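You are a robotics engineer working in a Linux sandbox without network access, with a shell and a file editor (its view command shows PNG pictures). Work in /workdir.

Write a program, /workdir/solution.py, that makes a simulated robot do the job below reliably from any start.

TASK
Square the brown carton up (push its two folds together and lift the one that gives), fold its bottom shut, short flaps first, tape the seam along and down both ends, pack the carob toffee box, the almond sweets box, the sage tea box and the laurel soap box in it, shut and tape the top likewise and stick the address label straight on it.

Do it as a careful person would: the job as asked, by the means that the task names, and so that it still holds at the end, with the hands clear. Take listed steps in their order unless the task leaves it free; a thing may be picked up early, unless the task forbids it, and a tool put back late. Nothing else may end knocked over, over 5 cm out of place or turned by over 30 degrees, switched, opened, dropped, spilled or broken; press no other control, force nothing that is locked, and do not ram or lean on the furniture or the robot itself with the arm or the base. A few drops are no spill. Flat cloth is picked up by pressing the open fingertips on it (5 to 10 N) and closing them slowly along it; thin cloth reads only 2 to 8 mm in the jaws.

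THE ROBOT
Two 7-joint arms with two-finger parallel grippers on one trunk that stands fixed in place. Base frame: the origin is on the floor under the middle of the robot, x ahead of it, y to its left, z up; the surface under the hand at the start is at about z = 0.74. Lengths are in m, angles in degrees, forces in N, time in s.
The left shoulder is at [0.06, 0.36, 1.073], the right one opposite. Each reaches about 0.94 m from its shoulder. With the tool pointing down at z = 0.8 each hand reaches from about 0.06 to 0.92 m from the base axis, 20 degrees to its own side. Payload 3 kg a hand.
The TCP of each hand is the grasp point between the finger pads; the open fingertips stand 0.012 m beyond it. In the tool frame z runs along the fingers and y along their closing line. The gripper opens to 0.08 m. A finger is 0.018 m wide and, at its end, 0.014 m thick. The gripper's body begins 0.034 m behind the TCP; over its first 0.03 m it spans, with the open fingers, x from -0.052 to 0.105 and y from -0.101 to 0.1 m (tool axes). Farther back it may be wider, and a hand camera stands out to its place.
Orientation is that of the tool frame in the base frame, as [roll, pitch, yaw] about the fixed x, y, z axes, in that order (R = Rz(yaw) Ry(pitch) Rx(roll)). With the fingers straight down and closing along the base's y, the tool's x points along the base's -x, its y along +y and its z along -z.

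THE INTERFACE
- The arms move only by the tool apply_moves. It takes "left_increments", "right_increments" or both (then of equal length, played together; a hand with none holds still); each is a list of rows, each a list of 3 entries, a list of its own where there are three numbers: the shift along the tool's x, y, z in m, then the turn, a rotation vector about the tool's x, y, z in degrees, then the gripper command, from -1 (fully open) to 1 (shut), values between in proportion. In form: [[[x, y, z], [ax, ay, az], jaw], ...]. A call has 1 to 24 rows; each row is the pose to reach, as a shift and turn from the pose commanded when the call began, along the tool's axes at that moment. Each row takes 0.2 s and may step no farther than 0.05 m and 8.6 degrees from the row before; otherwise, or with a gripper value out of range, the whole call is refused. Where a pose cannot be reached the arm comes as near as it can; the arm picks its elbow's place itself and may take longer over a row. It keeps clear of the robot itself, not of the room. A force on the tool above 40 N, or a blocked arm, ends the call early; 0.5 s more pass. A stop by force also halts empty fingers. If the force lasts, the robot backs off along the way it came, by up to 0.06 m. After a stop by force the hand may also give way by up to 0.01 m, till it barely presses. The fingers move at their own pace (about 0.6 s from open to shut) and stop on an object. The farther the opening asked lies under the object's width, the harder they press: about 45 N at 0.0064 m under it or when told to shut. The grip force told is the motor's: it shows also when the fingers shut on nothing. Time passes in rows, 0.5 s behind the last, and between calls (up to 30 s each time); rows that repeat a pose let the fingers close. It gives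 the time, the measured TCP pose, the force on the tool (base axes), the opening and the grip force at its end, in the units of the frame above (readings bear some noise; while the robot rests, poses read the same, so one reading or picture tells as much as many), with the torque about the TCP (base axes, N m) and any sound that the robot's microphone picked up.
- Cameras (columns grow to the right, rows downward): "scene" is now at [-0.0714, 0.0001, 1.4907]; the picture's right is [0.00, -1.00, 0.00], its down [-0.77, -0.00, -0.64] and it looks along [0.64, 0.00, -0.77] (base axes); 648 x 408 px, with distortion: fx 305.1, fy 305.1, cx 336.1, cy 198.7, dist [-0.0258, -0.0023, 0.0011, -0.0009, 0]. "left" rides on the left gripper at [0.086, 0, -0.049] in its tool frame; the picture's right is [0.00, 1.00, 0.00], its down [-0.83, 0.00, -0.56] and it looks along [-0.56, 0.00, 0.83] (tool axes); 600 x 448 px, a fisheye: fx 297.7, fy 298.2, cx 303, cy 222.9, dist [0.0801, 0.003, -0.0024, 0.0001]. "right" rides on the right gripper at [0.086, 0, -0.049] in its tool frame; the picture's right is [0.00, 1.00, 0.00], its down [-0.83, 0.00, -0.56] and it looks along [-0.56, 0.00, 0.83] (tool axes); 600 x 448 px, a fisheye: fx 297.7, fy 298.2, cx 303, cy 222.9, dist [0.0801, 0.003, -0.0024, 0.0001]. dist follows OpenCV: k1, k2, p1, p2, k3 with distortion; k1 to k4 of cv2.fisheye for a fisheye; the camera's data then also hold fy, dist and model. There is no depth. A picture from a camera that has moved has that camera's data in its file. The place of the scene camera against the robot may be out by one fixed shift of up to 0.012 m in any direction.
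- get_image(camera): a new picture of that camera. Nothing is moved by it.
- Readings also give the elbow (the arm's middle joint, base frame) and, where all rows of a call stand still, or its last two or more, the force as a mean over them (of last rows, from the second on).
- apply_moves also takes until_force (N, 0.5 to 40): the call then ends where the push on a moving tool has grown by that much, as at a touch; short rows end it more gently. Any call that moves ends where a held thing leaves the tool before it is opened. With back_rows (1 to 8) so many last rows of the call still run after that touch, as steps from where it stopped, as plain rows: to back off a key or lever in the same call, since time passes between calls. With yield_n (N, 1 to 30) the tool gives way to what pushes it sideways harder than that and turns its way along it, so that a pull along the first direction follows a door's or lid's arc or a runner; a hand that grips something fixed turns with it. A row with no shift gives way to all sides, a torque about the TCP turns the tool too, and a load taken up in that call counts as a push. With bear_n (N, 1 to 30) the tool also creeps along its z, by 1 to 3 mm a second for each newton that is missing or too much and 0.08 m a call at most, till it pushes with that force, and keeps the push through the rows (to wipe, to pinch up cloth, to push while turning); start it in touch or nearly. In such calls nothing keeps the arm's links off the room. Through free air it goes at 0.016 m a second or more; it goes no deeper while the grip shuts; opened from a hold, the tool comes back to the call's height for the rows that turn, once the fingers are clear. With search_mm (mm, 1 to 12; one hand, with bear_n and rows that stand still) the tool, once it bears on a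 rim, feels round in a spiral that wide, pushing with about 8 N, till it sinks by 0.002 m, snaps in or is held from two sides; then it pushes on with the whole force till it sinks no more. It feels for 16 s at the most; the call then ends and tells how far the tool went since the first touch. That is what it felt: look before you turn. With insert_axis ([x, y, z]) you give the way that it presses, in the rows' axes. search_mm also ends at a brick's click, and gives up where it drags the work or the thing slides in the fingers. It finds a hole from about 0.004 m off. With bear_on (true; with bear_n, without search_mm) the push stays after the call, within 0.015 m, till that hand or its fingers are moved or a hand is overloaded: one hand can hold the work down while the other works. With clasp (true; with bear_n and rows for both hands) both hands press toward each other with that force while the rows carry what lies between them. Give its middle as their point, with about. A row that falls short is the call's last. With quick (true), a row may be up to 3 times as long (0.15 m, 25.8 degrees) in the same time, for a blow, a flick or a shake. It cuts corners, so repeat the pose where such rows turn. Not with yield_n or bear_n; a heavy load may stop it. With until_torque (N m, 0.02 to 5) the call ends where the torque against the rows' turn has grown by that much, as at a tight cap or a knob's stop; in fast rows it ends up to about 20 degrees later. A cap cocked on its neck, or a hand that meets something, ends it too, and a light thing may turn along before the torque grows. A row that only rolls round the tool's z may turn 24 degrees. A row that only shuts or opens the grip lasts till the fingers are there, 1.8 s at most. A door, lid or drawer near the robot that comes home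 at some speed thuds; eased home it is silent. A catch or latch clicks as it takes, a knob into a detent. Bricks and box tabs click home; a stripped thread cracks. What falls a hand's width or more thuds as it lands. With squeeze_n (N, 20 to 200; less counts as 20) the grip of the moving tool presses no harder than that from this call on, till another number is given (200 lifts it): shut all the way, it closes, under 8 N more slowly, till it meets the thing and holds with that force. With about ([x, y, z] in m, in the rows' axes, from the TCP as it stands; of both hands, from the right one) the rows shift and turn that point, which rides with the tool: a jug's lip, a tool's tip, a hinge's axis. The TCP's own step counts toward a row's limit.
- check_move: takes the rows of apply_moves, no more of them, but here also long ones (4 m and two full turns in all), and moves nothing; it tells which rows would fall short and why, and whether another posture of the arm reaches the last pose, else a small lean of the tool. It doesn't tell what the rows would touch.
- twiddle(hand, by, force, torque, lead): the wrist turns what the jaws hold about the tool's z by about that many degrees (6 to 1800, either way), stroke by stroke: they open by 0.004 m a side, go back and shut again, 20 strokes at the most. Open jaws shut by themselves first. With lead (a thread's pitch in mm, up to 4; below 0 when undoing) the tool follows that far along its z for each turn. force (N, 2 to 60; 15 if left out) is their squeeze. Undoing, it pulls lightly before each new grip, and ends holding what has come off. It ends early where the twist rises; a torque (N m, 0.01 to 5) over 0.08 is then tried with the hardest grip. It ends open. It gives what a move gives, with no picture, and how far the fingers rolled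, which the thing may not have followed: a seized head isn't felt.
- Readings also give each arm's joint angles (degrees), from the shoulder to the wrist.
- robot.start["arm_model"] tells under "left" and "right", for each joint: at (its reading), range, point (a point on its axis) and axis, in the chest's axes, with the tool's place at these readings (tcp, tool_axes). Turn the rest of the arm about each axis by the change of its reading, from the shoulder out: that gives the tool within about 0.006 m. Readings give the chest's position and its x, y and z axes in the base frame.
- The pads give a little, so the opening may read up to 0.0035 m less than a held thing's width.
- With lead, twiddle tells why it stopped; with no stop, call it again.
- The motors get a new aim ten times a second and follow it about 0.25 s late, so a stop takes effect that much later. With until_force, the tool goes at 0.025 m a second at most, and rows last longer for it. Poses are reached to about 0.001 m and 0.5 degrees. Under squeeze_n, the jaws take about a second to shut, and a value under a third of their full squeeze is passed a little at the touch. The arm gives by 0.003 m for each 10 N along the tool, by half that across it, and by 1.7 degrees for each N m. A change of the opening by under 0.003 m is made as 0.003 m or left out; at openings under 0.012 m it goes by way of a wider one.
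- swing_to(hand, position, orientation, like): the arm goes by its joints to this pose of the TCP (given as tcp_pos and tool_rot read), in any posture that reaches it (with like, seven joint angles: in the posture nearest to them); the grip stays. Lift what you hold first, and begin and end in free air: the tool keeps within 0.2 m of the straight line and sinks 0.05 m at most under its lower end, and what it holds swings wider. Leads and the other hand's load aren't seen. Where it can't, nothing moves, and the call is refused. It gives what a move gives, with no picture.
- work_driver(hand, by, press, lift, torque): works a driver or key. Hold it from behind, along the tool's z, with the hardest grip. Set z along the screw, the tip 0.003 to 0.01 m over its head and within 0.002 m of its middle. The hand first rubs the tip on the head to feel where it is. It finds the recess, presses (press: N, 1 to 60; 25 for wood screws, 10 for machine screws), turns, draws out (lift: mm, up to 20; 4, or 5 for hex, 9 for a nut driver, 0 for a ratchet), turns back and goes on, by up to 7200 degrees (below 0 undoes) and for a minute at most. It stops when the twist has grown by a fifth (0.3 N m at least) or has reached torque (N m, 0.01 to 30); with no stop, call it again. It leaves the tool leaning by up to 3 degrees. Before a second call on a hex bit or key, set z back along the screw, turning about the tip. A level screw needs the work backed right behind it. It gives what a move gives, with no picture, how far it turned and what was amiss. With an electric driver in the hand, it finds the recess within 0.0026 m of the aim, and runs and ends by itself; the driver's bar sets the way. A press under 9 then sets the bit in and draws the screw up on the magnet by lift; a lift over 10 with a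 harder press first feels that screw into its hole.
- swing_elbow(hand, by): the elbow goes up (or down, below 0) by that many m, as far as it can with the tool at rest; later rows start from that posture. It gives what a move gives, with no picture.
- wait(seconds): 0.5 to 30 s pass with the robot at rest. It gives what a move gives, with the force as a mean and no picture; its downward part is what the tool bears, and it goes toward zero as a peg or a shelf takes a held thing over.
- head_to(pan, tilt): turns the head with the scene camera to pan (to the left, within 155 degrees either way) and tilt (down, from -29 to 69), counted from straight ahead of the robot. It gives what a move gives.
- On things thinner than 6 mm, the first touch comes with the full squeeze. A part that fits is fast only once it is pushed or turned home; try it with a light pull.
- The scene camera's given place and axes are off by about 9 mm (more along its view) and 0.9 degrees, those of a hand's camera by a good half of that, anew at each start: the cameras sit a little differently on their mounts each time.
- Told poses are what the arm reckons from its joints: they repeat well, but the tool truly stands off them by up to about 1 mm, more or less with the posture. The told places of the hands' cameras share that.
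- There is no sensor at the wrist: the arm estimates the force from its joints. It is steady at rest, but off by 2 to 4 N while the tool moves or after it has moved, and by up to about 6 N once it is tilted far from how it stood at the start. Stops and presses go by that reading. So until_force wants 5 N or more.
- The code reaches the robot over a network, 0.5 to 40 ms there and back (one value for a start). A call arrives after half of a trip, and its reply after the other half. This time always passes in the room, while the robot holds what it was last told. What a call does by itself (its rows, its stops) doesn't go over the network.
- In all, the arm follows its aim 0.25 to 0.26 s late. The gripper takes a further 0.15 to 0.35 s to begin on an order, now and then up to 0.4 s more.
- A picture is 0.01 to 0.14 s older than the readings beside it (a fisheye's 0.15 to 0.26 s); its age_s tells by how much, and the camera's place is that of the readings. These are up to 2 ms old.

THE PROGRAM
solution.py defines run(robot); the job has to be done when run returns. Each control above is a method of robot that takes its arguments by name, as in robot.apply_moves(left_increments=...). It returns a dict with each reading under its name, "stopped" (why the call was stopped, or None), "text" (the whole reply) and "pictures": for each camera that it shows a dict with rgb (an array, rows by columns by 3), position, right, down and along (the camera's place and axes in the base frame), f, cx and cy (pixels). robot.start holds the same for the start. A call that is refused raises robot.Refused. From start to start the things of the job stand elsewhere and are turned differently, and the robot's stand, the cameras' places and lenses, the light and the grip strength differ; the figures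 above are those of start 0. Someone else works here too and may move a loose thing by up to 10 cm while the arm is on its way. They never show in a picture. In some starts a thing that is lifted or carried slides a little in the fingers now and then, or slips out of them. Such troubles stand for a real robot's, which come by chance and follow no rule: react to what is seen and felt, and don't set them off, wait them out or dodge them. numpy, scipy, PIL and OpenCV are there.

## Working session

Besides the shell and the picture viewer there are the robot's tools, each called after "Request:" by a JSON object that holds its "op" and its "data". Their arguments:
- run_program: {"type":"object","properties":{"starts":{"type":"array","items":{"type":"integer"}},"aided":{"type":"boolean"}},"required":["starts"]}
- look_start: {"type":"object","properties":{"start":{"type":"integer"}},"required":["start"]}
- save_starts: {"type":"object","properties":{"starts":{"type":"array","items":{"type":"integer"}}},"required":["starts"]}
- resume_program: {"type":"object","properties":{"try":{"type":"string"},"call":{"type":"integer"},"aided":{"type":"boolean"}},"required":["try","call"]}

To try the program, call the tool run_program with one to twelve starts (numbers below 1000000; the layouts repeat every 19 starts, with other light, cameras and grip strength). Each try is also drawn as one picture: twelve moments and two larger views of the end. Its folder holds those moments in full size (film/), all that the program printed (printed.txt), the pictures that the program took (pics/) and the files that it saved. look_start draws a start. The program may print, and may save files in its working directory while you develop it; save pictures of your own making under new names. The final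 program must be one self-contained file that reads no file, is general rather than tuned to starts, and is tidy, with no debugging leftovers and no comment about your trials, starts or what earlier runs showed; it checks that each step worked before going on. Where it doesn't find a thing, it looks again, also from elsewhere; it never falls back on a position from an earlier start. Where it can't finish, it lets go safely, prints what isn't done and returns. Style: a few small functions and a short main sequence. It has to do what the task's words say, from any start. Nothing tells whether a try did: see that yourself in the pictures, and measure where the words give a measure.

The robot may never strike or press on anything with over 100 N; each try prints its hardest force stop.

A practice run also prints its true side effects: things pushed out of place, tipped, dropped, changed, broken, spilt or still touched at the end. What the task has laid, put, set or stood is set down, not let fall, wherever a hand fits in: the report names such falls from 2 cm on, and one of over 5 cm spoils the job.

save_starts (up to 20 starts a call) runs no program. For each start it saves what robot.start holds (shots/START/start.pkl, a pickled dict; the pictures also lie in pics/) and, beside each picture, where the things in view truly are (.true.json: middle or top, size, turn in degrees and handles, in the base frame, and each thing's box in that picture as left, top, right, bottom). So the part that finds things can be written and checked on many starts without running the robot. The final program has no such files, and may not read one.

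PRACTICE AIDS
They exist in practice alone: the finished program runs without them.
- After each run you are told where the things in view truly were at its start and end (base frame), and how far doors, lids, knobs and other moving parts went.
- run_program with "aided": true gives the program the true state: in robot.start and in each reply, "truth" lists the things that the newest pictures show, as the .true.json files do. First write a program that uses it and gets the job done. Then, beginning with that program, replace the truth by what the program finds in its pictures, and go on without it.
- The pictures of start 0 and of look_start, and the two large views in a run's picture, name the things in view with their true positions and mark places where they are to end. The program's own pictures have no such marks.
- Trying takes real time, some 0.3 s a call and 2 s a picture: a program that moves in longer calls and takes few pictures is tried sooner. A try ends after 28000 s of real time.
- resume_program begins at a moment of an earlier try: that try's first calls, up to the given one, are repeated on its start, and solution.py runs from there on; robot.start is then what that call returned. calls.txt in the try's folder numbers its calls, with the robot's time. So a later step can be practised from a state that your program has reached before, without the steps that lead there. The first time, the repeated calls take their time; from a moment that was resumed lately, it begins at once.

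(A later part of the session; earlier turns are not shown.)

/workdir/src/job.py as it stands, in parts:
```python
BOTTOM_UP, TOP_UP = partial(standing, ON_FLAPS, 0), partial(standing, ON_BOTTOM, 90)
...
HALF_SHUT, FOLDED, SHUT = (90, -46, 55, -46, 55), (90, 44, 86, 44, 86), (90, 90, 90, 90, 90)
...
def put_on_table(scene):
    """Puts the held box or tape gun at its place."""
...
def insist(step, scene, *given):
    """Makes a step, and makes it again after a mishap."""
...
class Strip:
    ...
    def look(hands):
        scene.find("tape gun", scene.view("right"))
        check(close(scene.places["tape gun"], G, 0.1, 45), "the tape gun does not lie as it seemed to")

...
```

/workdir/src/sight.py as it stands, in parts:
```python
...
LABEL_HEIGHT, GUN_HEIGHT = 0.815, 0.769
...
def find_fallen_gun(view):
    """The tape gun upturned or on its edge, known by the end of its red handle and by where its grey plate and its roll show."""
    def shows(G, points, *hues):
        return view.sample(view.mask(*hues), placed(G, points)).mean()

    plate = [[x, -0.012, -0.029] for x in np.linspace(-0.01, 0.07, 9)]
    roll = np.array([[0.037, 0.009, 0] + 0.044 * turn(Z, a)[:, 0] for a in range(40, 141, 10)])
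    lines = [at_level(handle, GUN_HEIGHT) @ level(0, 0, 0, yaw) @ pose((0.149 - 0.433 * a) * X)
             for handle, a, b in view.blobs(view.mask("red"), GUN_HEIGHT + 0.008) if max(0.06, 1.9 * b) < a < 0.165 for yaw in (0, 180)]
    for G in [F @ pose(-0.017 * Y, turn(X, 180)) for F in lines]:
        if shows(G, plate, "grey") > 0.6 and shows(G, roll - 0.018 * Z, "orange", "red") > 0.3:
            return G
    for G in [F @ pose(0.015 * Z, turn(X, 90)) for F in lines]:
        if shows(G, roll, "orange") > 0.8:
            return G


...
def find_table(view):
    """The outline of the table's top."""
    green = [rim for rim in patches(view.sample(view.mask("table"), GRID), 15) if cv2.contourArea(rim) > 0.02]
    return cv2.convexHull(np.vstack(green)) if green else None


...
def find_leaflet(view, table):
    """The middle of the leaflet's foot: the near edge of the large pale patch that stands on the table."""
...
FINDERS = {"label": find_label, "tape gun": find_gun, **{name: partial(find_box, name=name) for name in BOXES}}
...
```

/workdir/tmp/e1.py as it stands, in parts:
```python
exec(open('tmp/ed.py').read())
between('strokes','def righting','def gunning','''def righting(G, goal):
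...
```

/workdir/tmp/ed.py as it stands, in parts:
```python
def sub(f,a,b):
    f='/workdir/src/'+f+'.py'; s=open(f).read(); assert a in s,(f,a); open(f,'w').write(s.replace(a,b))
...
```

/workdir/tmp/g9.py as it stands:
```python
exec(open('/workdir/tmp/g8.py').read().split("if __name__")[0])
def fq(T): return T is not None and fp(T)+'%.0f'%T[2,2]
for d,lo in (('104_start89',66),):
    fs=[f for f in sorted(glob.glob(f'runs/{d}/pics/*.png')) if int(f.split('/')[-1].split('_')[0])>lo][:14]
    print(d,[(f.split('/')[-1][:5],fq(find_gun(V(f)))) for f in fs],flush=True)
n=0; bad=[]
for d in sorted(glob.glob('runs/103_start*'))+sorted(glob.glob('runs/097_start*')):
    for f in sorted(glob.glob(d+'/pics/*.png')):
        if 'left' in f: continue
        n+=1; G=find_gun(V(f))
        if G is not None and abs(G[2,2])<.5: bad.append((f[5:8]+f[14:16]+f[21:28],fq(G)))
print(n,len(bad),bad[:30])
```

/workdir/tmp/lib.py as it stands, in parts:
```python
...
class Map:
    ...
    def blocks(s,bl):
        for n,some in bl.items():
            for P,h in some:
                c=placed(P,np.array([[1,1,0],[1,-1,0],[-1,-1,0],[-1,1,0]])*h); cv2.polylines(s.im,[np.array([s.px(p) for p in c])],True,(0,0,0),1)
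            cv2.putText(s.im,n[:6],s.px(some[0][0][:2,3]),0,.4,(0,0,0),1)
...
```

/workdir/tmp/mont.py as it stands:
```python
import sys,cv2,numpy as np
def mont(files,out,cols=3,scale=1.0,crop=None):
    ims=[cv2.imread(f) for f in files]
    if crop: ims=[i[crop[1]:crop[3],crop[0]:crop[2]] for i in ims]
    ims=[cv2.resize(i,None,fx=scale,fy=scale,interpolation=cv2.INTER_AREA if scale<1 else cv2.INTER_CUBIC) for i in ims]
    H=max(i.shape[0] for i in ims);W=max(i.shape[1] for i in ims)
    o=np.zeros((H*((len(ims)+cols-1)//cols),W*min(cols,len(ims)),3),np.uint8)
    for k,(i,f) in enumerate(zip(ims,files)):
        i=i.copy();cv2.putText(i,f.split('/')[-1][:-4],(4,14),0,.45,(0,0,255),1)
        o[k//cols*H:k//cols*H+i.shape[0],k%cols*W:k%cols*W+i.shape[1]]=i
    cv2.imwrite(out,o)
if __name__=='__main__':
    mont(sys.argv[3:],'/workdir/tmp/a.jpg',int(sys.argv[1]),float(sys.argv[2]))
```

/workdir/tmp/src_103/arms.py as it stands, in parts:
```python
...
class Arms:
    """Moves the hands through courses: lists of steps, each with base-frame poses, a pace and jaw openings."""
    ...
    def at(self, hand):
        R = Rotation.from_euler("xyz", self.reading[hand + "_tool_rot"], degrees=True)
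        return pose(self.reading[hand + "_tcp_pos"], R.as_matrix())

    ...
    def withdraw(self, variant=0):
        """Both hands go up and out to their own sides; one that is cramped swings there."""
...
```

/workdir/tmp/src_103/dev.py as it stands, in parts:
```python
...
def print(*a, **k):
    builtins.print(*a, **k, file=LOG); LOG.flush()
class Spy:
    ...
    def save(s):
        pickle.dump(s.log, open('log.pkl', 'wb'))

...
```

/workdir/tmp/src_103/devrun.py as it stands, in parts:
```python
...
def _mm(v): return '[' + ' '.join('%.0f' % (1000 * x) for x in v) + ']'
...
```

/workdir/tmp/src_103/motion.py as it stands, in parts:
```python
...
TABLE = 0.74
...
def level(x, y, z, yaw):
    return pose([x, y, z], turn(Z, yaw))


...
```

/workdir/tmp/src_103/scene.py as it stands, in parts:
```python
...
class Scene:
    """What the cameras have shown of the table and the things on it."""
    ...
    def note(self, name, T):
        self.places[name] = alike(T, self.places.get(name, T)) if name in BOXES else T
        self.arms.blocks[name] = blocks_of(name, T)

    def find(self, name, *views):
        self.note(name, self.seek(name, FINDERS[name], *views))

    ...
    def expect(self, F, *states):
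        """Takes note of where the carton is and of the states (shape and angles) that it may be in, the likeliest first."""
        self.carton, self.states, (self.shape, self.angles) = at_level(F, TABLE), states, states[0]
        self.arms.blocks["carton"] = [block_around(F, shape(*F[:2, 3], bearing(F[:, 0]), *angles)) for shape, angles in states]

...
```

View /workdir/tmp/a.jpg

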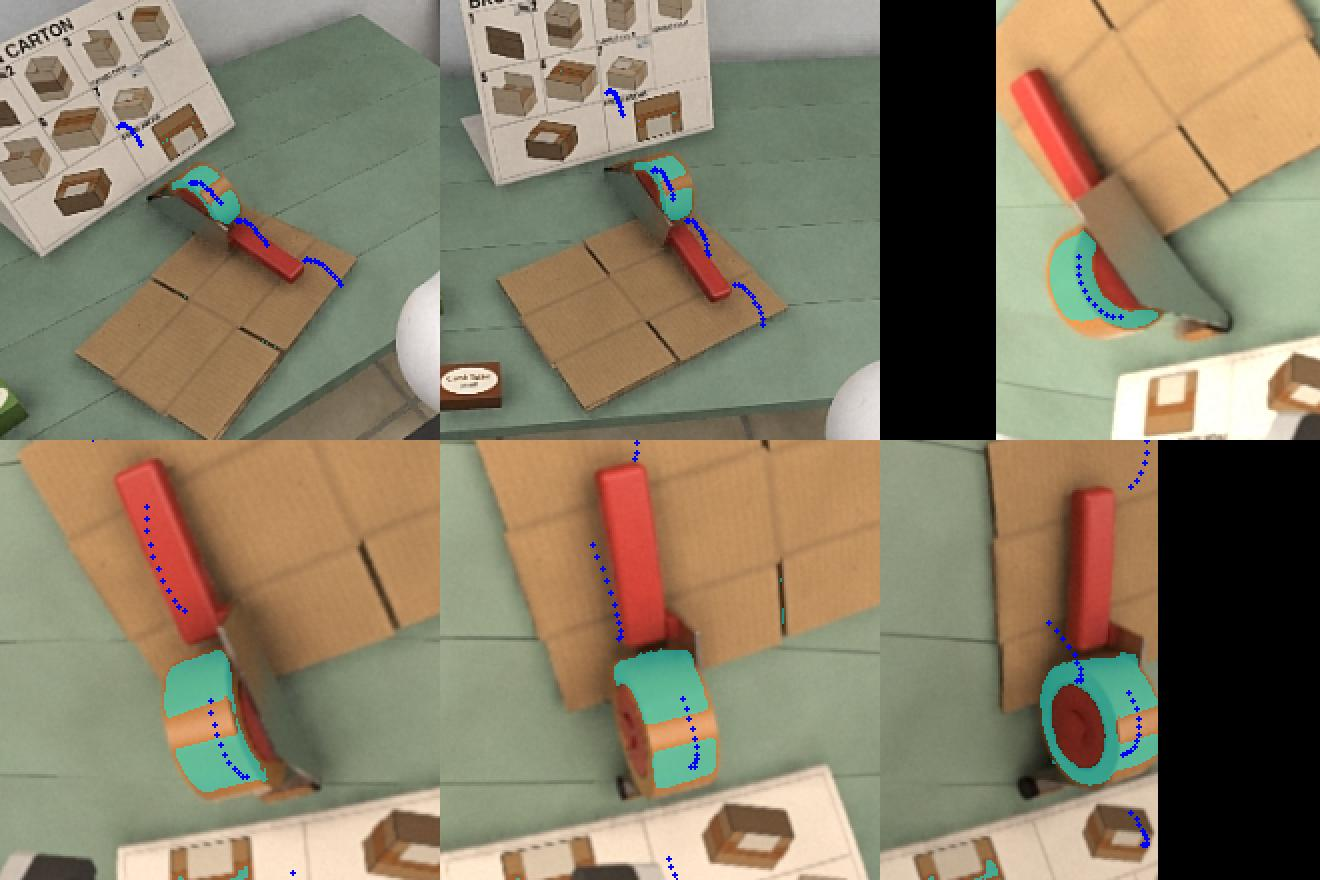

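```bash
cd /workdir && export OMP_NUM_THREADS=1; cat > tmp/e.py <<'E'
exec(open('tmp/ed.py').read())
sub('sight','shows(G, roll, "orange") > 0.8','shows(G, roll, "orange") > 0.6')
E
python3 tmp/e.py; time python3 tmp/g9.py; cat tmp/sa.txt | tail -3; cat tmp/x.py; echo ------; cat tmp/x7.py; echo -----; cat src/dev.py src/devrun.py mk.sh
```

```text
104_start89 [('068_r', False), ('071_r', False), ('080_s', '(0.562,-0.304,15)0'), ('089_s', '(0.571,-0.314,14)0'), ('093_s', '(0.570,-0.315,14)0'), ('096_s', '(0.580,-0.321,13)0'), ('099_s', '(0.565,-0.306,15)0'), ('102_s', '(0.575,-0.315,14)0'), ('105_l', '(0.577,-0.300,10)0'), ('109_l', False), ('112_r', '(0.576,-0.302,15)0'), ('116_r', '(0.574,-0.300,23)0'), ('119_r', '(0.573,-0.302,27)0'), ('129_s', '(0.571,-0.316,14)0')]
2474 5 [('09774/117_sc', '(0.485,-0.577,129)0'), ('09774/662_sc', '(0.575,-0.501,127)0'), ('09774/663_sc', '(0.574,-0.500,127)0'), ('09781/383_sc', '(0.813,-0.574,-44)0'), ('09781/384_sc', '(0.813,-0.574,-43)0')]
16 take (0.460,-0.371,51)carton | bed EDGE(0.460,-0.371,51) slid(0.550,-0.550,70)
17 take (0.731,-0.869,-174)0.26 | bed slid(0.550,-0.750,0) slid(0.550,-0.650,70) FAIL(0.731,-0.869,-174) EDGE(0.731,-0.869,-174) FAIL(0.570,-0.432,-10)
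18 take | bed

def run(robot):
    global SPY, ARMS
    SPY = spy = Spy(robot); spy.start = spy.first; ARMS = arms = Arms(spy); scene = Scene(arms)
    view = scene.view("scene"); scene.table = find_table(view); L = find_leaflet(view, scene.table)
    scene.note("leaflet", level(.742, -.103, TABLE, -1)); scene.find("label", view)
    scene.expect(level(.448, -.168, TABLE, -137), (BOTTOM_UP, FOLDED)); scene.homes["tape gun"] = level(.545, -.537, GUN_HEIGHT, -4)
    old = Arms.move
    def move(s, paths, **k):
        n = len(paths["right"]) if list(paths) == ["right"] else 0
        if n > 8 and s.opening["right"] == 0:
            for i in range(0, n, 8):
                o = move(s, {"right": paths["right"][i:i + 8]}, **k)
                if o: return o
            return
        o = old(s, paths, **k)
        if s.opening["right"] == 0:
            scene.view("scene", (-35, 40)); t = spy.fresh.get("red tape gun")
            if t: print("   gun", _mm(placed(np.linalg.inv(s.at("right")), t["centre"])), _mm(placed(np.linalg.inv(s.at("right")), t["handles"][0])), _mm(t["centre"]), t["yaw"], t["tilt"], s.reading["right_torque"])
        return o
    Arms.move = move
    try:
        scene.find("tape gun"); right_gun(scene); Arms.move = old
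        insist(take_gun, scene); put_on_table(scene)
    except Exception: print(traceback.format_exc())
    spy.save()
------
def run(robot):
    global SPY, ARMS
    SPY = spy = Spy(robot); spy.start = spy.first; ARMS = arms = Arms(spy); scene = Scene(arms); out = []
    rng = np.random.default_rng(int(1e4 * robot.start["right_tcp_pos"][0]))
    try:
        insist(look_around, scene)
        insist(take_gun, scene)
        for k in range(7):
            home = at_level(scene.homes["tape gun"] @ GRIP, 0.97)
            goal = starts(taping(level(.46, -.2, BOTTOM_RIM, -143), 60)["near"])["right"]
            share = rng.choice([0, rng.uniform(0, 1), 1])
            T = pose([home[0, 3] + 0.02 + 0.06 * share, min(home[1, 3], -.56), rng.uniform(.86, 1.0) if share == 0 else rng.uniform(1.05, 1.22)], blend(home, goal, share)[:3, :3])
            arms.ready(way("right", EASY, T))
            arms.play(way("right", EASY, T, jaw=0.08)); scene.hold(); arms.settle(); n = len(TROUBLES)
            scene.view("scene", (-35, 45)); t = spy.fresh.get("red tape gun")
            print("DROP", k, "pic", spy.n, "share %.1f z %.2f" % (share, T[2, 3]), t and (t["centre"], t["yaw"], t["tilt"]))
            out.append("%.1f/%.2f:%s" % (share, T[2, 3], t and (round(t["centre"][2], 3), t["tilt"])))
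            let_go(scene); insist(take_gun, scene); out[-1] += " ok%d" % (len(TROUBLES) - n)
        put_on_table(scene)
    except Exception: print(traceback.format_exc())
    builtins.print(*out, TROUBLES[-1:], sep="; ")
    spy.save()
-----

# ---------------- dev helpers ----------------
import pickle, time
np.set_printoptions(precision=4, suppress=True, linewidth=200)
import builtins
LOG = open('log.txt', 'w')
def print(*a, **k):
    builtins.print(*a, **k, file=LOG); LOG.flush()
class Spy:
    def __init__(s, robot):
        s.r = robot; s.start = robot.start; s.Refused = robot.Refused; s.n = 0; s.truth = {}; s.log = []; s.verbose = True
        s.take(robot.start)
        s.first = robot.start if 'arm_model' in robot.start else MODEL
    def take(s, o):
        s.fresh = {t['name'].replace('brown carton ', ''): t for t in o.get('truth', [])}
        s.truth.update(s.fresh)
    def __getattr__(s, name):
        def call(**k):
            try: o = getattr(s.r, name)(**k)
            except s.Refused as e: print('  REFUSED', str(e)[:330]); raise
            s.n += 1; s.take(o)
            s.log.append((s.n, name, {a: b for a, b in o.items() if a not in ('pictures', 'text')}))
            if s.verbose and 't' in o:
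                hs = [h for h in HANDS if h + '_increments' in k or k.get('hand') == h] or HANDS
                f = lambda v, d=3: '[' + ' '.join(f'{x:.{d}f}' for x in v) + ']'
                extra = [l for l in o['text'].split('\n') if not l.startswith(('t:', 'left_', 'right_', 'chest', 'head', 'left joints', 'right joints', 'stops so far'))]
                extra = [l[:130] for l in extra]
                print(f"#{s.n} {o['t']:.0f}s {name[:5]}", *[f"{h[0].upper()}{f(o[h+'_tcp_pos'])} F{f(o[h+'_force'],1)} w{o[h+'_gripper_width']*1000:.0f}" + (f" q{f(o[h+'_joint angles'],0)}" if s.verbose > 1 else '') for h in hs], s.angles(), *extra)
            elif s.verbose and name == 'get_image':
                print(f"#{s.n} pic {k['camera']}", s.angles())
            return o
        return call
    def angles(s):
        return ' '.join(''.join(w[0] for w in n.split()[:2]) + f"{t['now']:.1f}" for n, t in sorted(s.fresh.items()) if 'now' in t)
    def show(s, *names):
        for n, t in s.fresh.items():
            if any(m in n for m in names): print('   ', {a: b for a, b in t.items() if a != 'box'})
    def save(s):
        pickle.dump(s.log, open('log.pkl', 'wb'))

def run(robot):
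    spy = Spy(robot)
    try:
        main(spy)
    except Exception:
        import traceback; print(traceback.format_exc()); builtins.print(traceback.format_exc()[-600:])
    spy.save()
    print('END', spy.n)

CAM = np.array([[0, 1, 0], [-.8266, 0, -.5628], [-.5628, 0, .8266]]).T
def eye_pose(cam, target, right):
    cam = np.array(cam, float); al = unit(np.array(target) - cam)
    r = unit(np.array(right, float) - al * np.dot(right, al)); R = np.array([r, np.cross(al, r), al]).T @ CAM.T
    u, _, vt = np.linalg.svd(R); R = u @ vt
    return pose(cam - R @ np.array([.086, 0, -.049]), R)

MODEL={'arm_model': {'left': {'at': [6.88, 0.76, 2.13, 116.18, -0.03, 63.05, 9.04], 'range': [[-164.0, 164.0], [-99.0, 99.0], [-164.0, 164.0], [6.0, 174.0], [-164.0, 164.0], [-33.0, 179.0], [-209.0, 119.0]], 'point': [[0.06, 0.36, 0.0], [0.06, 0.36, 0.0], [0.0642, 0.3595, 0.316], [0.1456, 0.3466, 0.3149], [0.5207, 0.287, 0.2144], [0.5207, 0.287, 0.2144], [0.6076, 0.2732, 0.1075]], 'axis': [[0.0, 0.0, -1.0], [0.1198, 0.9928, 0.0], [-0.0132, 0.0016, -0.9999], [0.1567, 0.9876, -0.0005], [-0.8804, 0.1399, 0.4531], [0.157, 0.9876, 0.0], [-0.0002, 0.0001, 1.0]], 'slides': [False, False, False, False, False, False, False], 'tcp': [0.6076, 0.2732, 0.0075], 'tool_axes': [[-1.0, -0.0002, -0.0002], [-0.0002, 1.0, -0.0001], [0.0002, -0.0001, -1.0]]}, 'right': {'at': [10.23, -3.97, 4.94, 135.65, 0.46, 48.3, 14.88], 'range': [[-164.0, 164.0], [-99.0, 99.0], [-164.0, 164.0], [6.0, 174.0], [-164.0, 164.0], [-33.0, 179.0], [-209.0, 119.0]], 'point': [[0.06, -0.36, 0.0], [0.06, -0.36, 0.0], [0.0385, -0.3639, 0.3152], [0.1179, -0.3423, 0.3209], [0.4479, -0.2542, 0.1271], [0.4479, -0.2542, 0.1271], [0.533, -0.2316, 0.0201]], 'axis': [[0.0, 0.0, 1.0], [-0.1775, 0.9841, 0.0], [-0.0682, -0.0123, 0.9976], [-0.2614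, 0.9652, -0.006], [0.7218, 0.1913, -0.6652], [-0.2563, 0.9666, 0.0], [0.0001, 0.0, -1.0]], 'slides': [False, False, False, False, False, False, False], 'tcp': [0.533, -0.2316, -0.0799], 'tool_axes': [[-1.0, 0.0005, -0.0001], [0.0005, 1.0, 0.0], [0.0001, 0.0, -1.0]]}}, 'chest position': [-0.0001, 0.0001, 1.073], 'chest axes': [[1.0, 0.0004, 0.0], [-0.0004, 1.0, 0.0], [0.0, 0.0, 1.0]]}

# ---------------- dev run ----------------
import base64, traceback
def _mm(v): return '[' + ' '.join('%.0f' % (1000 * x) for x in v) + ']'
def _f(T): return '(%.3f,%.3f,%.0f)' % (*T[:2, 3], bearing(T[:, 0]))
def _wrap(cls, name, after):
    old = getattr(cls, name) if isinstance(cls, type) else cls[name]
    def new(*a, **k):
        t0 = time.process_time(); out = old(*a, **k); after(out, time.process_time() - t0, *a, **k); return out
    setattr(cls, name, new) if isinstance(cls, type) else cls.__setitem__(name, new)
SPY = None; LAST = {}
def _note(out, dt, s, name, T):
    t = SPY.fresh.get({'label': 'address label', 'tape gun': 'red tape gun'}.get(name, name)); e = ''
    if t and name != 'leaflet': e = 'err%s %.1f' % (_mm(T[:2, 3] - t['centre'][:2]), (bearing(T[:, 0]) - t['yaw'] - 90 * (name == 'label') + 90) % 180 - 90)
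    print('  note', name[:6], _f(T), e)
def _true_carton(s):
    t = SPY.truth.get('brown carton')
    if not t: return ''
    c = np.array(t['centre']); loc = (c - s.carton[:3, 3]) @ s.carton[:3, :3]
    if s.shape is not lying: loc[1] -= np.sign(loc[1]) * .077
    return 'err%s yaw%.1f tilt%s' % (_mm(loc[:2]), (t['yaw'] - bearing(s.carton[:, 0]) + 90) % 180 - 90, t['tilt']) + ' ' + ' '.join(''.join(w[0] for w in n.split()[:2]) + '%.0f' % v['now'] for n, v in sorted(SPY.truth.items()) if 'now' in v and (abs(v['now']) > 2.5) and n not in ('back wall', 'right wall'))
def _look(out, dt, s, *o): print('  look', [n for n, v in SHAPES.items() if v is s.shape][0], _f(s.carton), np.round(s.angles).astype(int), 'sh%.2f' % LAST['share'], _true_carton(s), '%.0fs' % dt)
def _fit(out, dt, *a): LAST['share'] = out[1]; LAST.setdefault('all', []).append(round(float(out[1]), 2))
def _ready(out, dt, s, *c, **k): print('  ready', out, '/', len(c), LAST.get('plans', [])[-len(c):][out], '%.0fs' % dt); LAST['plans'] = []
def _plan(out, dt, s, *a, **k): LAST.setdefault('plans', []).append('%.2f %s' % (out[0], ''.join(h[0] + str(min(int(kind), 2)) for h, kind, q in out[1])))
def _enter(out, dt, s, hand, T, kind, q):
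    if kind > 1 or not out:
        last = [o for n, name, o in SPY.log if name == 'swing_to']
        print('  enter', hand, out, 'dq', (last[-1][hand + '_joint angles'] - q).round().astype(int) if out else '', q.round().astype(int))
_wrap(Arms, 'poised', lambda out, *a: out or print('  NOT POISED', LAST.get('plans', [])[-1:]))
_wrap(Scene, 'note', _note); _wrap(Scene, 'look', _look); _wrap(globals(), 'fit_carton', _fit); _wrap(Arms, 'ready', _ready); _wrap(Arms, 'plan', _plan); _wrap(Arms, 'enter', _enter)
_wrap(Arms, 'withdraw', lambda *a: print('  WITHDRAW', LAST.get('plans', [])[-8:], LAST.get('all', [])[-3:]))
_wrap(globals(), 'choose_bench', lambda out, dt, *a: print('  bench', _f(out[0]), 'lean %.0f of %.0f' % (out[1], a[-1]), '%.0fs' % dt))
for _n in ('choose_opening',): _wrap(globals(), _n, lambda out, dt, *a, n=_n: print(' ', n, _f(out), '%.0fs' % dt))
_wrap(globals(), 'choose_route', lambda out, dt, *a: print('  route', *map(_f, out), '%.0fs' % dt))
_wrap(globals(), 'camera_mounts', lambda out, dt, *a: print('  mounts', *[_mm(T[:3, 3]) + str(Rotation.from_matrix(T[:3, :3]).as_rotvec(degrees=True).round(1)) for T in out.values()]))
def _grip(out, dt, view):
    T = ARMS.at('right'); t = SPY.fresh.get('red tape gun'); f = lambda c, h: '%s ry%.0f' % (_mm(c), np.degrees(np.arctan2((c - h)[2], (h - c)[0])))
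    print('  grip', _mm(out), 'true', t and f(*placed(np.linalg.inv(T), [t['centre'], t['handles'][0]])))
_wrap(globals(), 'handle_distances', _grip)
_wrap(Strip, 'push', lambda out, dt, s, n: print('  push %.1f' % out, _mm(placed(np.linalg.inv(s.C), s.roller())), 'C', _mm(s.C[:3, 3])))
_wrap(globals(), 'let_go', lambda *a: print('  LET GO done'))
_init = Failed.__init__
def _failed(s, *a):
    _init(s, *a); print('  FAILED', str(a[0])[:150], *['%s:%d' % (f.name, f.lineno) for f in traceback.extract_stack()[:-1] if f.name not in ('new', 'check') and f.filename.endswith('solution.py')][-5:], LAST.get('plans', [])[-4:], LAST.get('all', [])[-4:]); TROUBLES.append(str(a[0])[:60])
Failed.__init__ = _failed; TROUBLES = []
SHAPES = {'lying': lying, 'bottom': BOTTOM_UP, 'top': TOP_UP, 'end': on_end}
def _state(scene, k):
    a = scene.arms
    d = {n: v for n, v in scene.__dict__.items() if n not in ('arms', 'shape', 'states')}
    return dict(k=k, scene=d, shape=[n for n, v in SHAPES.items() if v is scene.shape], blocks=a.blocks, opening=a.opening, aimed=a.aimed, first={n: SPY.first[n] for n in ('arm_model', 'chest position', 'chest axes')})
def run(robot):
    global SPY, ARMS
    SPY = spy = Spy(robot); first = 0; now = robot.wait(seconds=0.5)['t'] if RESUME else 0; state = pickle.loads(base64.b64decode(min(RESUME, key=lambda r: abs(r[0] + 0.6 - now))[1])) if RESUME else None; spy.n += bool(RESUME)
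    if state: spy.first = state['first']
    spy.start = spy.first; ARMS = arms = Arms(spy); scene = Scene(arms); result = 'DONE'
    if state:
        scene.__dict__.update(state['scene']); scene.shape = SHAPES[state['shape'][0]]; arms.blocks, arms.opening, first = state['blocks'], state['opening'], state['k']; scene.states = [(scene.shape, scene.angles)]; scene.hold(scene.held, scene.holder, scene.grip)
    try:
        for k, step in list(enumerate(STEPS))[first:STOP]:
            print('STEP', k, step.__name__, 'call', spy.n, 't', arms.reading['t']); pickle.dump(dict(_state(scene, k), call=spy.n), open('state%02d.pkl' % k, 'wb'))
            result = 'in ' + step.__name__; insist(step, scene); result = 'DONE'
        if STOP: pickle.dump(dict(_state(scene, STOP), call=spy.n), open('state%02d.pkl' % STOP, 'wb'))
        finish(scene)
    except Exception as e:
        print(*['%s:%d' % (f.name, f.lineno) for f in traceback.extract_tb(e.__traceback__) if f.name != 'new']); print(LAST.get('plans', [])[-8:], LAST.get('all', [])[-5:]); result += ' ' + repr(e)
        for c in CAMERAS: spy.get_image(camera=c)
    spy.save(); print('END', spy.n, result); builtins.print(result[:100], TROUBLES)
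#!/bin/bash
# mk.sh [stop step] [state.pkl] -> dev solution.py
cd /workdir; cat src/{motion,reach,arms,strokes,camera,sight,layout,scene,job,dev,devrun}.py > solution.py
python3 - "$@" >> solution.py <<'PY'
import sys,base64,pickle
a=sys.argv[1:]; print('STOP =',(int(a[0]) or None) if a else None)
R=[]
for f in a[1:]:
    st=pickle.load(open(f,'rb')); log=pickle.load(open(f.rsplit('/',1)[0]+'/log.pkl','rb')); t=[l[2]['t'] for l in log if l[0]<=st['call'] and 't' in l[2]][-1]
    R.append((t,base64.b64encode(open(f,'rb').read()).decode())); print(f,'call',st['call'],'t',t,file=sys.stderr)
print('RESUME =',repr(R))
PY
[ -n "$EXTRA" ] && cat $EXTRA >> solution.py
python3 -m py_compile solution.py && python3 -m pyflakes solution.py 2>/dev/null | head
real	2m54.534s
user	2m27.136s
sys	0m14.228s
```

```bash
cd /workdir && cat src/scene.py; sed -n 55,75p runs/104_start89/calls.txt | cut -c1-200; cat runs/104_start89/log.txt | head -30 | cut -c1-250
```

```text
HOME = both(lambda hand: way(hand, FAST, pose([0.48, -SIDE[hand] * 0.46, 1.16], aim(-Z, -X))))
AHEAD = (-5, 52)
SPREAD = [0.03, 0.03, 8, 10, 15, 15, 15, 15]


def alike(T, other):
    """Of a level pose and the same turned half round, the one that is more like another."""
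    return T if T[:3, 0] @ other[:3, 0] > 0 else T @ level(0, 0, 0, 180)


class Scene:
    """What the cameras have shown of the table and the things on it."""

    def __init__(self, arms):
        self.arms, self.places, self.homes, self.gaze = arms, {}, {}, None
        self.mounts = {camera: np.eye(4) for camera in CAMERAS}
        self.table = self.bench = self.lean = self.needed = self.carton = self.states = self.shape = self.angles = None
        self.held = self.holder = self.grip = None

    def view(self, camera, gaze=AHEAD):
        robot = self.arms.robot
        if camera == "scene" and gaze != self.gaze:
            robot.head_to(pan=gaze[0], tilt=gaze[1])
            robot.wait(seconds=0.5)
            self.gaze = gaze
        return View(robot.get_image(camera=camera)["pictures"][camera], camera, self.mounts[camera])

    def views_around(self):
        """Views of the table, each from somewhere else."""
        yield self.view("scene")
        self.arms.ready(HOME)
        for gaze in (AHEAD, (20, 50), (-30, 50), (-5, 65)):
            yield self.view("scene", gaze)
        for hand, x, y in (("left", 0.42, 0.15), ("left", 0.62, 0.2), ("right", 0.45, -0.2), ("right", 0.45, -0.5), ("right", 0.5, -0.75)):
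            steps = way(hand, FAST, pose([x, y, 1.1], aim(-Z, -X)))
            if self.arms.plan(steps)[0] > 0:
                self.arms.ready(steps)
                yield self.view(hand)

    def seek(self, name, finder, *views):
        for view in chain(views, self.views_around()):
            found = finder(view)
            if found is not None:
                return found
        raise Failed(f"the {name} is nowhere to be seen")

    def note(self, name, T):
        self.places[name] = alike(T, self.places.get(name, T)) if name in BOXES else T
        self.arms.blocks[name] = blocks_of(name, T)

    def find(self, name, *views):
        self.note(name, self.seek(name, FINDERS[name], *views))

    def survey(self):
        self.arms.ready(HOME)
        view = self.view("scene")
        self.table = self.seek("table", find_table, view)
        leaflet = find_leaflet(view, self.table)
        if leaflet is not None:
            self.note("leaflet", leaflet)
        for name in FINDERS:
            self.find(name, view)
        self.expect(self.seek("carton", lambda view: find_flat([view]), view), (lying, [2]))

    def calibrate(self):
        """Each hand looks at the boxes from four sides."""
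        middle, views = np.mean([self.places[name][:3, 3] for name in BOXES], 0), [self.view("scene")]
        for hand in HANDS:
            inward = bearing(self.arms.links[hand].points[1] - middle)
            for roll, height in ((45, 1.06), (-15, 0.94), (-75, 1.06), (-135, 0.94), (-45, 1.0)):
                steps = way(hand, FAST, pose([*middle[:2], height], aim(-Z, turn(Z, inward - SIDE[hand] * roll)[:, 0])))
                if self.arms.plan(steps)[0] > 0:
                    self.arms.ready(steps)
                    views.append(self.view(hand))
            self.arms.ready(HOME)
        self.mounts = camera_mounts(views, self.places)

    def expect(self, F, *states):
        """Takes note of where the carton is and of the states (shape and angles) that it may be in, the likeliest first."""
        self.carton, self.states, (self.shape, self.angles) = at_level(F, TABLE), states, states[0]
        self.arms.blocks["carton"] = [block_around(F, shape(*F[:2, 3], bearing(F[:, 0]), *angles)) for shape, angles in states]

    def best_fit(self, views, places):
        fits = [(shape, *fit_carton(views, shape, np.r_[place, angles], SPREAD[:3 + len(angles)]), 0.04 * (k > 0))
                for place in places for k, (shape, angles) in enumerate(self.states)]
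        return max(fits, key=lambda found: found[2] - found[3])[:3]

    def carton_view(self, camera):
        """A view without the bits of outline that belong to other things or to the table's edge."""
        view = self.view(camera)
        others = np.array([placed(place, (2 * CORNERS - 1) * half) for place, half in blocks_without(self.arms, "carton")])
        on_table = np.array([inside(self.table, point) > 0.02 for point in view.at_height(view.card, TABLE)], bool)
        view.card = view.card[on_table & (silhouette_misses(others, view.pose, view.card) > 4)]
        return view

    def look(self):
        """Measures the carton with all cameras; it, or a box, may have been moved."""
        place = np.r_[self.carton[:2, 3], bearing(self.carton[:, 0])]
        for _ in range(2):
            views = [self.carton_view(camera) for camera in CAMERAS if (camera, self.held) != ("right", "tape gun")]
            for name in set(BOXES) & set(self.arms.blocks):
                B = find_box(views[-1], name)
                if B is not None and not close(B, self.places[name], 0.025, 360):
                    self.note(name, B)
            shape, values, share = self.best_fit(views, [place])
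            if share < 0.6:
                middle = np.median(views[-1].at_height(views[-1].card, TABLE + 0.06), 0)[:2] if len(views[-1].card) else place[:2]
                places = [place + [x, y, 0] for x in (-0.07, 0, 0.07) for y in (-0.07, 0, 0.07)] + [[*middle, place[2] + yaw] for yaw in range(-75, 90, 25)]
                rough = self.best_fit(views[-1:], places)[1]
                shape, values, share = self.best_fit(views, [rough[:3]])
            if share >= 0.6:
                return self.expect(level(*values[:2], TABLE, values[2]), (shape, values[3:]))
            self.arms.withdraw()
        raise Failed("the carton does not look as it should")

    def hold(self, name=None, hand=None, grip=None):
        """Takes note of what a hand holds and of how it holds that, or of the hands' being empty."""
        self.held, self.holder, self.grip = name, hand, grip
        self.arms.blocks.pop(name, None)
        self.arms.links["right"].load, self.arms.top_pace = (ARMED_BALLS, EASY) if name == "tape gun" else (HAND_BALLS, FAST)

    def look_at_grip(self):
        if self.held == "tape gun":
            check(np.allclose(handle_distances(self.view("right")), self.grip, 0.05, 0.0045), "the tape gun has slid in the hand")
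        elif self.held == "address label":
            grip = find_label_grip(self.view("right"), self.arms.at("left"), self.grip)
            if grip is not None:
                self.grip = grip
                return
            L = find_label(self.view("scene"))
            if L is not None and close(L, self.places["label"], 0.04, 20):
                self.hold()
                raise Failed("the label has stayed on its feeder")

    def approach(self, courses, touched, look):
        """Takes the hands to the start of a course and looks from there; tells which course it is."""
        for tries in range(4):
            if tries > 1:
                self.arms.withdraw(tries - 2)
            chosen = self.arms.ready(*courses(), touched=touched)
            look(starts(courses()[chosen]))
            if self.arms.poised(courses()[chosen], touched):
                return chosen
        raise Failed(f"the hands do not get to the {touched[0]}")

    def at_carton(self, courses):
        chosen = self.approach(courses, ["carton"], lambda hands: (self.look_at_grip(), self.look()))
        return courses()[chosen]

    def at_thing(self, name, courses, *touched):
        return self.approach(courses, [name, "carton", *touched], lambda hands: self.find(name, *map(self.view, hands)))
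55 72.6 s apply_moves
56 73.7 s apply_moves
57 73.7 s get_image
58 75.3 s apply_moves
59 78.1 s apply_moves
60 78.1 s get_image
61 81.8 s apply_moves
62 82.8 s wait
63 84.1 s apply_moves
64 85.1 s wait
65 86.5 s head_to
66 87.5 s wait
67 87.5 s get_image
68 88.7 s apply_moves
69 89.9 s apply_moves
70 90.9 s wait
71 92.0 s apply_moves
72 94.1 s apply_moves
73 95.5 s head_to
74 96.5 s wait
75 96.5 s get_image
#1 1s wait L[0.541 0.212 1.067] F[0.0 0.1 0.0] w80 R[0.483 -0.291 1.077] F[0.1 0.2 0.1] w80 bb0.0 bt0.0 bw178.0 fb0.0 ft0.0 lb0.0 lt0.0 lw2.0
#2 3s apply L[0.480 0.459 1.160] F[1.9 -1.2 1.3] w80 bb0.0 bt0.0 bw178.0 fb0.0 ft0.0 lb0.0 lt0.0 lw2.0
#3 5s apply R[0.480 -0.461 1.160] F[-0.2 1.2 -0.5] w80 bb0.0 bw178.0
#4 6s wait L[0.480 0.459 1.160] F[1.1 -0.2 -0.9] w80 R[0.480 -0.460 1.160] F[-0.4 0.8 -0.6] w80 bb0.0 bw178.0
  ready 0 / 1 3.63 l0r0 0s
#5 7s head_ L[0.480 0.459 1.160] F[1.1 -0.2 -1.0] w80 R[0.480 -0.460 1.160] F[-0.3 0.9 -0.5] w80 bb0.0 bw178.0
#6 8s wait L[0.480 0.459 1.160] F[1.1 -0.1 -1.1] w80 R[0.480 -0.460 1.160] F[-0.3 0.9 -0.5] w80 bb0.0 bw178.0
#7 pic scene bb0.0 bw178.0
  note leafle (0.770,-0.257,15) 
  note label (0.595,0.170,1) err[-4 -11] -0.1
  note tape g (0.550,-0.561,0) err[-1 -17] -1.6
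  note carob  (0.328,0.006,89) err[-5 -13] 0.9
  note almond (0.381,0.099,169) err[-5 -13] -0.0
  note sage t (0.472,0.077,100) err[-4 -12] 0.2
  note laurel (0.475,0.206,49) err[-4 -12] 2.6
#8 pic scene bb0.0 bw178.0
#9 11s apply L[0.414 0.096 1.060] F[1.8 -0.9 0.1] w80 bb0.0 bw178.0 fb0.0 ft0.0 lb0.0 lt0.0 lw2.0
#10 12s wait L[0.414 0.097 1.060] F[-0.2 0.7 0.4] w80 R[0.480 -0.460 1.160] F[-0.5 0.8 0.1] w80 bb0.0 bw178.0 fb0.0 ft0.0 lb0.0 lt0.0 lw2.0
  ready 0 / 1 3.62 l0r0 0s
#11 pic left bb0.0 bw178.0 fb0.0 ft0.0 lb0.0 lt0.0 lw2.0
#12 15s apply L[0.414 0.096 0.941] F[1.7 -0.3 0.8] w80 bb0.0 bw178.0 fb0.0 ft0.0 lb0.0 lt0.0 lw2.0
#13 16s wait L[0.414 0.096 0.941] F[1.9 -0.9 0.4] w80 R[0.480 -0.460 1.160] F[-0.5 0.2 0.4] w80 bb0.0 bw178.0 fb0.0 ft0.0 lb0.0 lt0.0 lw2.0
  ready 0 / 1 3.63 l0r0 0s
#14 pic left bb0.0 bw178.0 fb0.0 ft0.0 lb0.0 lt0.0 lw2.0
#15 18s apply L[0.414 0.097 1.060] F[0.1 -0.5 0.6] w80 bb0.0 bw178.0 fb0.0 ft0.0 lb0.0 lt0.0 lw2.0
#16 19s wait L[0.414 0.097 1.060] F[0.1 0.1 0.6] w80 R[0.480 -0.460 1.160] F[-0.4 0.2 0.9] w80 bb0.0 bw178.0 fb0.0 ft0.0 lb0.0 lt0.0 lw2.0
  ready 0 / 1 3.63 l0r0 0s
#17 pic left bb0.0 bw178.0 fb0.0 ft0.0 lb0.0 lt0.0 lw2.0
#18 22s apply L[0.413 0.097 0.940] F[2.5 0.6 0.7] w80 bb0.0 bw178.0 fb0.0 ft0.0 lb0.0 lt0.0 lw2.0
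#19 22s wait L[0.413 0.097 0.940] F[2.5 0.6 0.5] w80 R[0.480 -0.460 1.160] F[-0.5 -0.1 0.7] w80 bb0.0 bw178.0 fb0.0 ft0.0 lb0.0 lt0.0 lw2.0
```

```bash
cd /workdir && python3 tmp/mont.py 3 0.8 runs/097_start74/pics/117_scene.png runs/097_start74/pics/662_scene.png runs/097_start81/pics/383_scene.png; grep -n "DROP" runs/104_start*/log.txt | cut -c1-200
```

```text
runs/104_start87/log.txt:102:DROP 0 pic 67 share 1.0 z 1.17 ([0.517, -0.476, 0.769], -151.0, 0)
runs/104_start87/log.txt:141:DROP 1 pic 96 share 0.6 z 1.18 None
runs/104_start89/log.txt:102:DROP 0 pic 67 share 0.4 z 1.18 None
runs/104_start90/log.txt:102:DROP 0 pic 67 share 0.0 z 0.86 ([0.518, -0.638, 0.769], 18.0, 0)
runs/104_start90/log.txt:138:DROP 1 pic 94 share 0.0 z 0.89 ([0.524, -0.657, 0.769], 8.0, 0)
runs/104_start90/log.txt:174:DROP 2 pic 121 share 0.7 z 1.10 ([0.545, -0.523, 0.767], -64.0, 176)
runs/104_start93/log.txt:102:DROP 0 pic 67 share 0.0 z 0.99 ([0.599, -0.658, 0.769], 11.0, 0)
```

View /workdir/tmp/a.jpg

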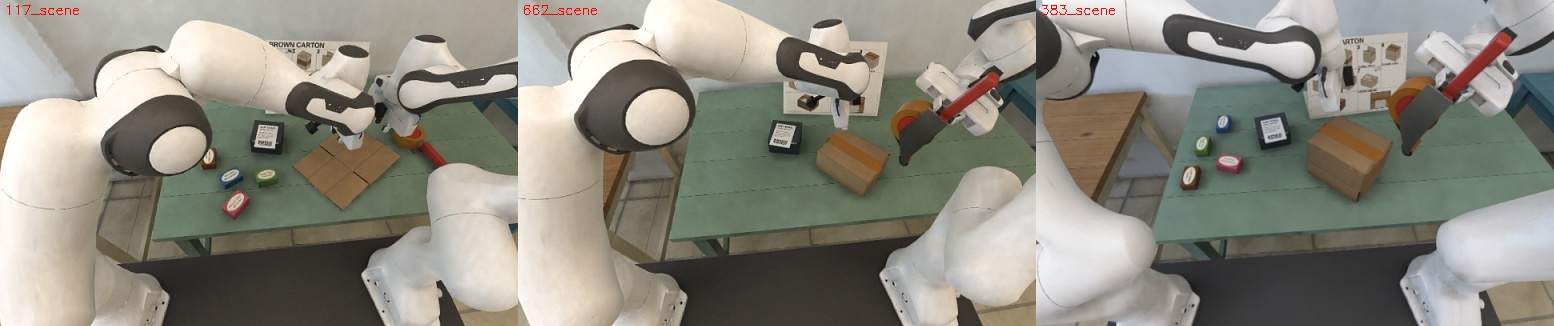

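```bash
cd /workdir && export OMP_NUM_THREADS=1; cat > tmp/x8.py <<'E'

def run(robot):
    global SPY, ARMS
    SPY = spy = Spy(robot); spy.start = spy.first; ARMS = arms = Arms(spy); scene = Scene(arms)
    try:
        arms.blocks["carton"] = []
        arms.withdraw()
        view = scene.view("scene"); scene.table = find_table(view); L = find_leaflet(view, scene.table)
        if L is not None: scene.note("leaflet", L)
        for name in FINDERS:
            if name != "tape gun": scene.find(name, view)
        if FLAT:
            arms.blocks["carton"] = []
        else:
            scene.expect(level(.448, -.168, TABLE, -137), (BOTTOM_UP, FOLDED)); scene.look()
        scene.homes["tape gun"] = level(.55, -.57, GUN_HEIGHT, 0)
        old = Arms.move
        def move(s, paths, **k):
            o = old(s, paths, **k)
            if s.at("right")[2, 3] < .95:
                scene.view("scene", (-35, 45)); t = spy.fresh.get("red tape gun")
                if t: print("   gun", _mm(t["centre"]), t["yaw"], t["tilt"])
            return o
        Arms.move = move
        insist(take_gun, scene); Arms.move = old; put_on_table(scene)
    except Exception: print(traceback.format_exc())
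    builtins.print(TROUBLES)
    spy.save()
FLAT = True
E
EXTRA=tmp/x8.py ./mk.sh 0; cat src/arms.py | sed -n 1,179p
```

```text
def starts(steps):
    return {h: step[h] for step in steps[::-1] for h in HANDS if h in step}


class Arms:
    """Moves the hands through courses: lists of steps, each with base-frame poses, a pace and jaw openings."""

    def __init__(self, robot):
        self.robot = robot
        self.reading = robot.wait(seconds=0.5)
        self.aimed = {h: self.at(h) for h in HANDS}
        self.opening = {h: 0.08 for h in HANDS}
        self.links = {h: Linkage(robot.start, h) for h in HANDS}
        self.blocks = {}
        self.heard = ""
        self.top_pace = FAST
        self.last_call = time.monotonic()

    def at(self, hand):
        R = Rotation.from_euler("xyz", self.reading[hand + "_tool_rot"], degrees=True)
        return pose(self.reading[hand + "_tcp_pos"], R.as_matrix())

    def width(self, hand):
        return self.reading[hand + "_gripper_width"]

    def force(self, hand):
        return np.array(self.reading[hand + "_force"])

    def joints(self, hand):
        return np.array(self.reading[hand + "_joint angles"])

    def rows(self, hand, path):
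        jaw = float(np.clip(1 - self.opening[hand] / 0.04, -1, 1))
        steps = np.linalg.inv(self.aimed[hand]) @ np.array(path)
        return [[s[:3, 3].tolist(), Rotation.from_matrix(s[:3, :3]).as_rotvec(degrees=True).tolist(), jaw] for s in steps]

    def fill(self, steps, pace):
        """Cuts the legs between steps into rows."""
        paths = {h: [self.aimed[h]] for h in HANDS if any(h in step for step in steps)}
        for step in steps:
            gaps = [gap(paths[h][-1], step[h]) for h in paths if h in step]
            count = int(np.ceil(max(1e-3, *(max(d / pace, a / min(8, 500 * pace)) for d, a in gaps))))
            for h, path in paths.items():
                path += leg(path[-1], step.get(h, path[-1]), count)
        return {h: path[1:] for h, path in paths.items()}

    def move(self, paths, **given):
        """One call of rows; gives the reason why it did not go through, if any."""
        try:
            self.reading = self.robot.apply_moves(**{h + "_increments": self.rows(h, path) for h, path in paths.items()}, **given)
        except self.robot.Refused as refusal:
            return str(refusal)
        self.last_call = time.monotonic()
        self.heard += self.reading.get("heard") or ""
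        gaps = np.array([gap(self.at(h), path[-1]) for h, path in paths.items()])
        stopped = self.reading["stopped"] or ("fell short" if (gaps > [0.018, 6]).any() else None)
        self.aimed.update({h: self.at(h) for h in HANDS} if stopped else {h: path[-1] for h, path in paths.items()})
        return stopped

    def play(self, steps, **given):
        """Goes through a course, which has to go through."""
        for (pace, jaws, wary), alike in groupby(steps, lambda step: (step["pace"], step["jaws"], step["wary"])):
            self.opening.update(jaws)
            touch = dict(until_force=9) if wary else {}
            paths = self.fill(list(alike), min(pace, self.top_pace))
            for first in range(0, len(next(iter(paths.values()))), 24):
                stopped = self.move({h: path[first:first + 24] for h, path in paths.items()}, **given, **touch)
                if stopped:
                    raise Failed(f"a move was stopped ({stopped})")

    def settle(self):
        """Waits till the hands, which touch nothing, stand still, and counts on from where they are."""
        self.reading = self.robot.wait(seconds=0.5)
        self.aimed = {h: self.at(h) for h in HANDS}
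        self.last_call = time.monotonic()

    def keep_in_touch(self):
        """The robot must not be left without a call during long planning."""
        if time.monotonic() > self.last_call + 20:
            self.settle()

    def options(self, hand, steps, touched, anew):
        """A hand's best ways into a course."""
        link, given = self.links[hand], [step[hand] for step in steps if hand in step]
        path = [given[0] if given else self.aimed[hand]]
        for step in steps:
            path.append(step.get(hand, path[-1]))
        blocks, passed = ([b for name, some in self.blocks.items() if (name in touched) == which for b in some] for which in (False, True))
        ways, tracks, marks, costs = link.options(self.joints(hand), self.aimed[hand], path[1:], blocks, passed, given and anew)
        keep = np.argsort(costs - np.minimum(marks, 0.6))[:24]
        return dict(kinds=keep, postures=ways[keep, -4], ways=link.balls(ways[keep]), tracks=link.balls(tracks[keep]),
                    marks=marks[keep] if given else np.ones(1), costs=costs[keep])

    def plan(self, steps, touched=(), margin=0, anew=True):
        """Worth of a course (above 0 if it is safe), and how and in which order the hands get to its start."""
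        self.keep_in_touch()
        left, right = (self.options(h, steps, touched, anew) for h in HANDS)
        lw, rw = left["ways"][:, None], right["ways"][None]
        orders = [np.minimum(apart(lw[:, :, 1:], rw[:, :, :1]), apart(lw[:, :, -1:], rw[:, :, 1:])).min(-1),
                  np.minimum(apart(lw[:, :, :1], rw[:, :, 1:]), apart(lw[:, :, 1:], rw[:, :, -1:])).min(-1)]
        between = np.minimum(apart(left["tracks"][:, None], right["tracks"][None]).min(-1) + 0.01, np.max(orders, 0)) / 0.04
        marks = np.minimum(np.minimum.outer(left["marks"], right["marks"]), between) - margin
        worth = np.where(marks > 0, 3 + np.minimum(marks, 0.5) + 0.15 * marks - np.add.outer(left["costs"], right["costs"]), marks)
        i, j = np.unravel_index(worth.argmax(), worth.shape)
        entries = [(h, found["kinds"][k], found["postures"][k]) for h, found, k in zip(HANDS, (left, right), (i, j))]
        ease = [min(order[i, j], 0.02) + 0.015 * (kind > 1) + 0.01 * order[i, j] for order, (_, kind, _) in zip(orders, entries)]
        return worth[i, j], entries if ease[0] >= ease[1] else entries[::-1]

    def poised(self, steps, touched):
        """Whether the hands are about at the start of a course, in postures that can follow all of it."""
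        return all(close(self.aimed[h], T, 0.02, 8) for h, T in starts(steps).items()) and self.plan(steps, touched, -0.16, False)[0] > 0

    def ready(self, *courses, touched=()):
        """Brings the hands to the start of the best of some courses, in postures that can follow all of it; tells which that is."""
        for attempt in range(4):
            plans = [self.plan(steps, touched, -0.05 * attempt) for steps in courses]
            best = int(np.argmax([worth for worth, _ in plans]))
            first = starts(courses[best])
            self.opening.update({h: jaw for step in courses[best] for h, jaw in step["jaws"].items() if step[h] is first[h]})
            if plans[best][0] > 0 and all(self.enter(h, first[h], kind, q) for h, kind, q in plans[best][1] if h in first):
                self.settle()
                return best
            self.withdraw(attempt)
        raise Failed("the arms find no way to their next place")

    def swing(self, hand, T, posture, splits=3):
        """Takes a hand to a pose by its joints, in halves if the robot finds no way for the whole."""
        angles = Rotation.from_matrix(T[:3, :3]).as_euler("xyz", degrees=True)
        try:
            self.reading = self.robot.swing_to(hand=hand, position=T[:3, 3].tolist(), orientation=angles.tolist(), like=posture.tolist())
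        except self.robot.Refused:
            half = (self.joints(hand) + posture) / 2
            (p,), (R,) = self.links[hand].forward(half[None])[:2]
            return splits and p[2] > 1.05 and self.swing(hand, pose(p, R), half, splits - 1) and self.swing(hand, T, posture, splits - 1)
        self.aimed[hand] = self.at(hand)
        return True

    def enter(self, hand, T, kind, posture):
        """Takes a hand to a pose: straight (kind 0), overhead (1) or by a swing into a posture."""
        up, over = (self.links[hand].raised(end) for end in (self.aimed[hand], T))
        if kind > 1:
            self.play(way(hand, FAST, up))
            if not self.swing(hand, over, posture):
                return False
        self.play(way(hand, FAST, *([up, over, T] if kind == 1 else [T])))
        return True

    def glide(self, hand, pace, *poses, **given):
        """Moves a hand, which may stop short."""
        path = self.fill(way(hand, pace, *poses), min(pace, self.top_pace))[hand]
        any(self.move({hand: path[first:first + 24]}, **given) for first in range(0, len(path), 24))

    def back_off(self, holding=None):
        """Empty hands open, and hands that are low down go back and up."""
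        self.opening.update({h: np.clip(self.width(h) + 0.015, 0.03, 0.08) for h in HANDS if h != holding and self.opening[h] < 0.03})
        for h in HANDS:
            T = self.aimed[h]
            back = T @ pose(-0.03 * Z * (T[2, 2] < -0.3 and h != holding))
            self.glide(h, EASY, T, T, T, *([back, hovering(back, 0.08)] if T[2, 3] < 0.97 else []))
        self.settle()

    def withdraw(self, variant=0):
        """Both hands go up and out to their own sides; one that is cramped swings there."""
        for h in sorted(HANDS, key=lambda h: -SIDE[h] * self.aimed[h][1, 3]):
            link, here, other = self.links[h], self.aimed[h], other_hand(h)
            up = link.raised(here)
            side = pose([0.48 + 0.02 * variant, -SIDE[h] * (0.51 - 0.1 * variant), up[2, 3] + 0.02 * variant], up[:3, :3])
            rolled = [[up, side @ level(0, 0, 0, roll)] for roll in (60, -60)]
            for path in ([up, side], [blend(here, up, 0.4), side], *rolled, [up, blend(up, side, 0.5)], [up]):
                track, mark = link.follow(self.joints(h)[None], [here] + [T for A, B in zip([here] + path, path) for T in leg(A, B, 4)], [])
                if mark[0] > -0.2 and apart(link.balls(track[0, 2:]), self.links[other].balls(self.joints(other))).min() > 0:
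                    self.glide(h, FAST, *path)
                    break
            else:
                self.glide(h, EASY, at_level(here, up[2, 3]))
                if self.aimed[h][2, 3] > 1.02:
                    self.swing(h, pose(side[:3, 3], aim(-Z, -X)), link.zero)
```

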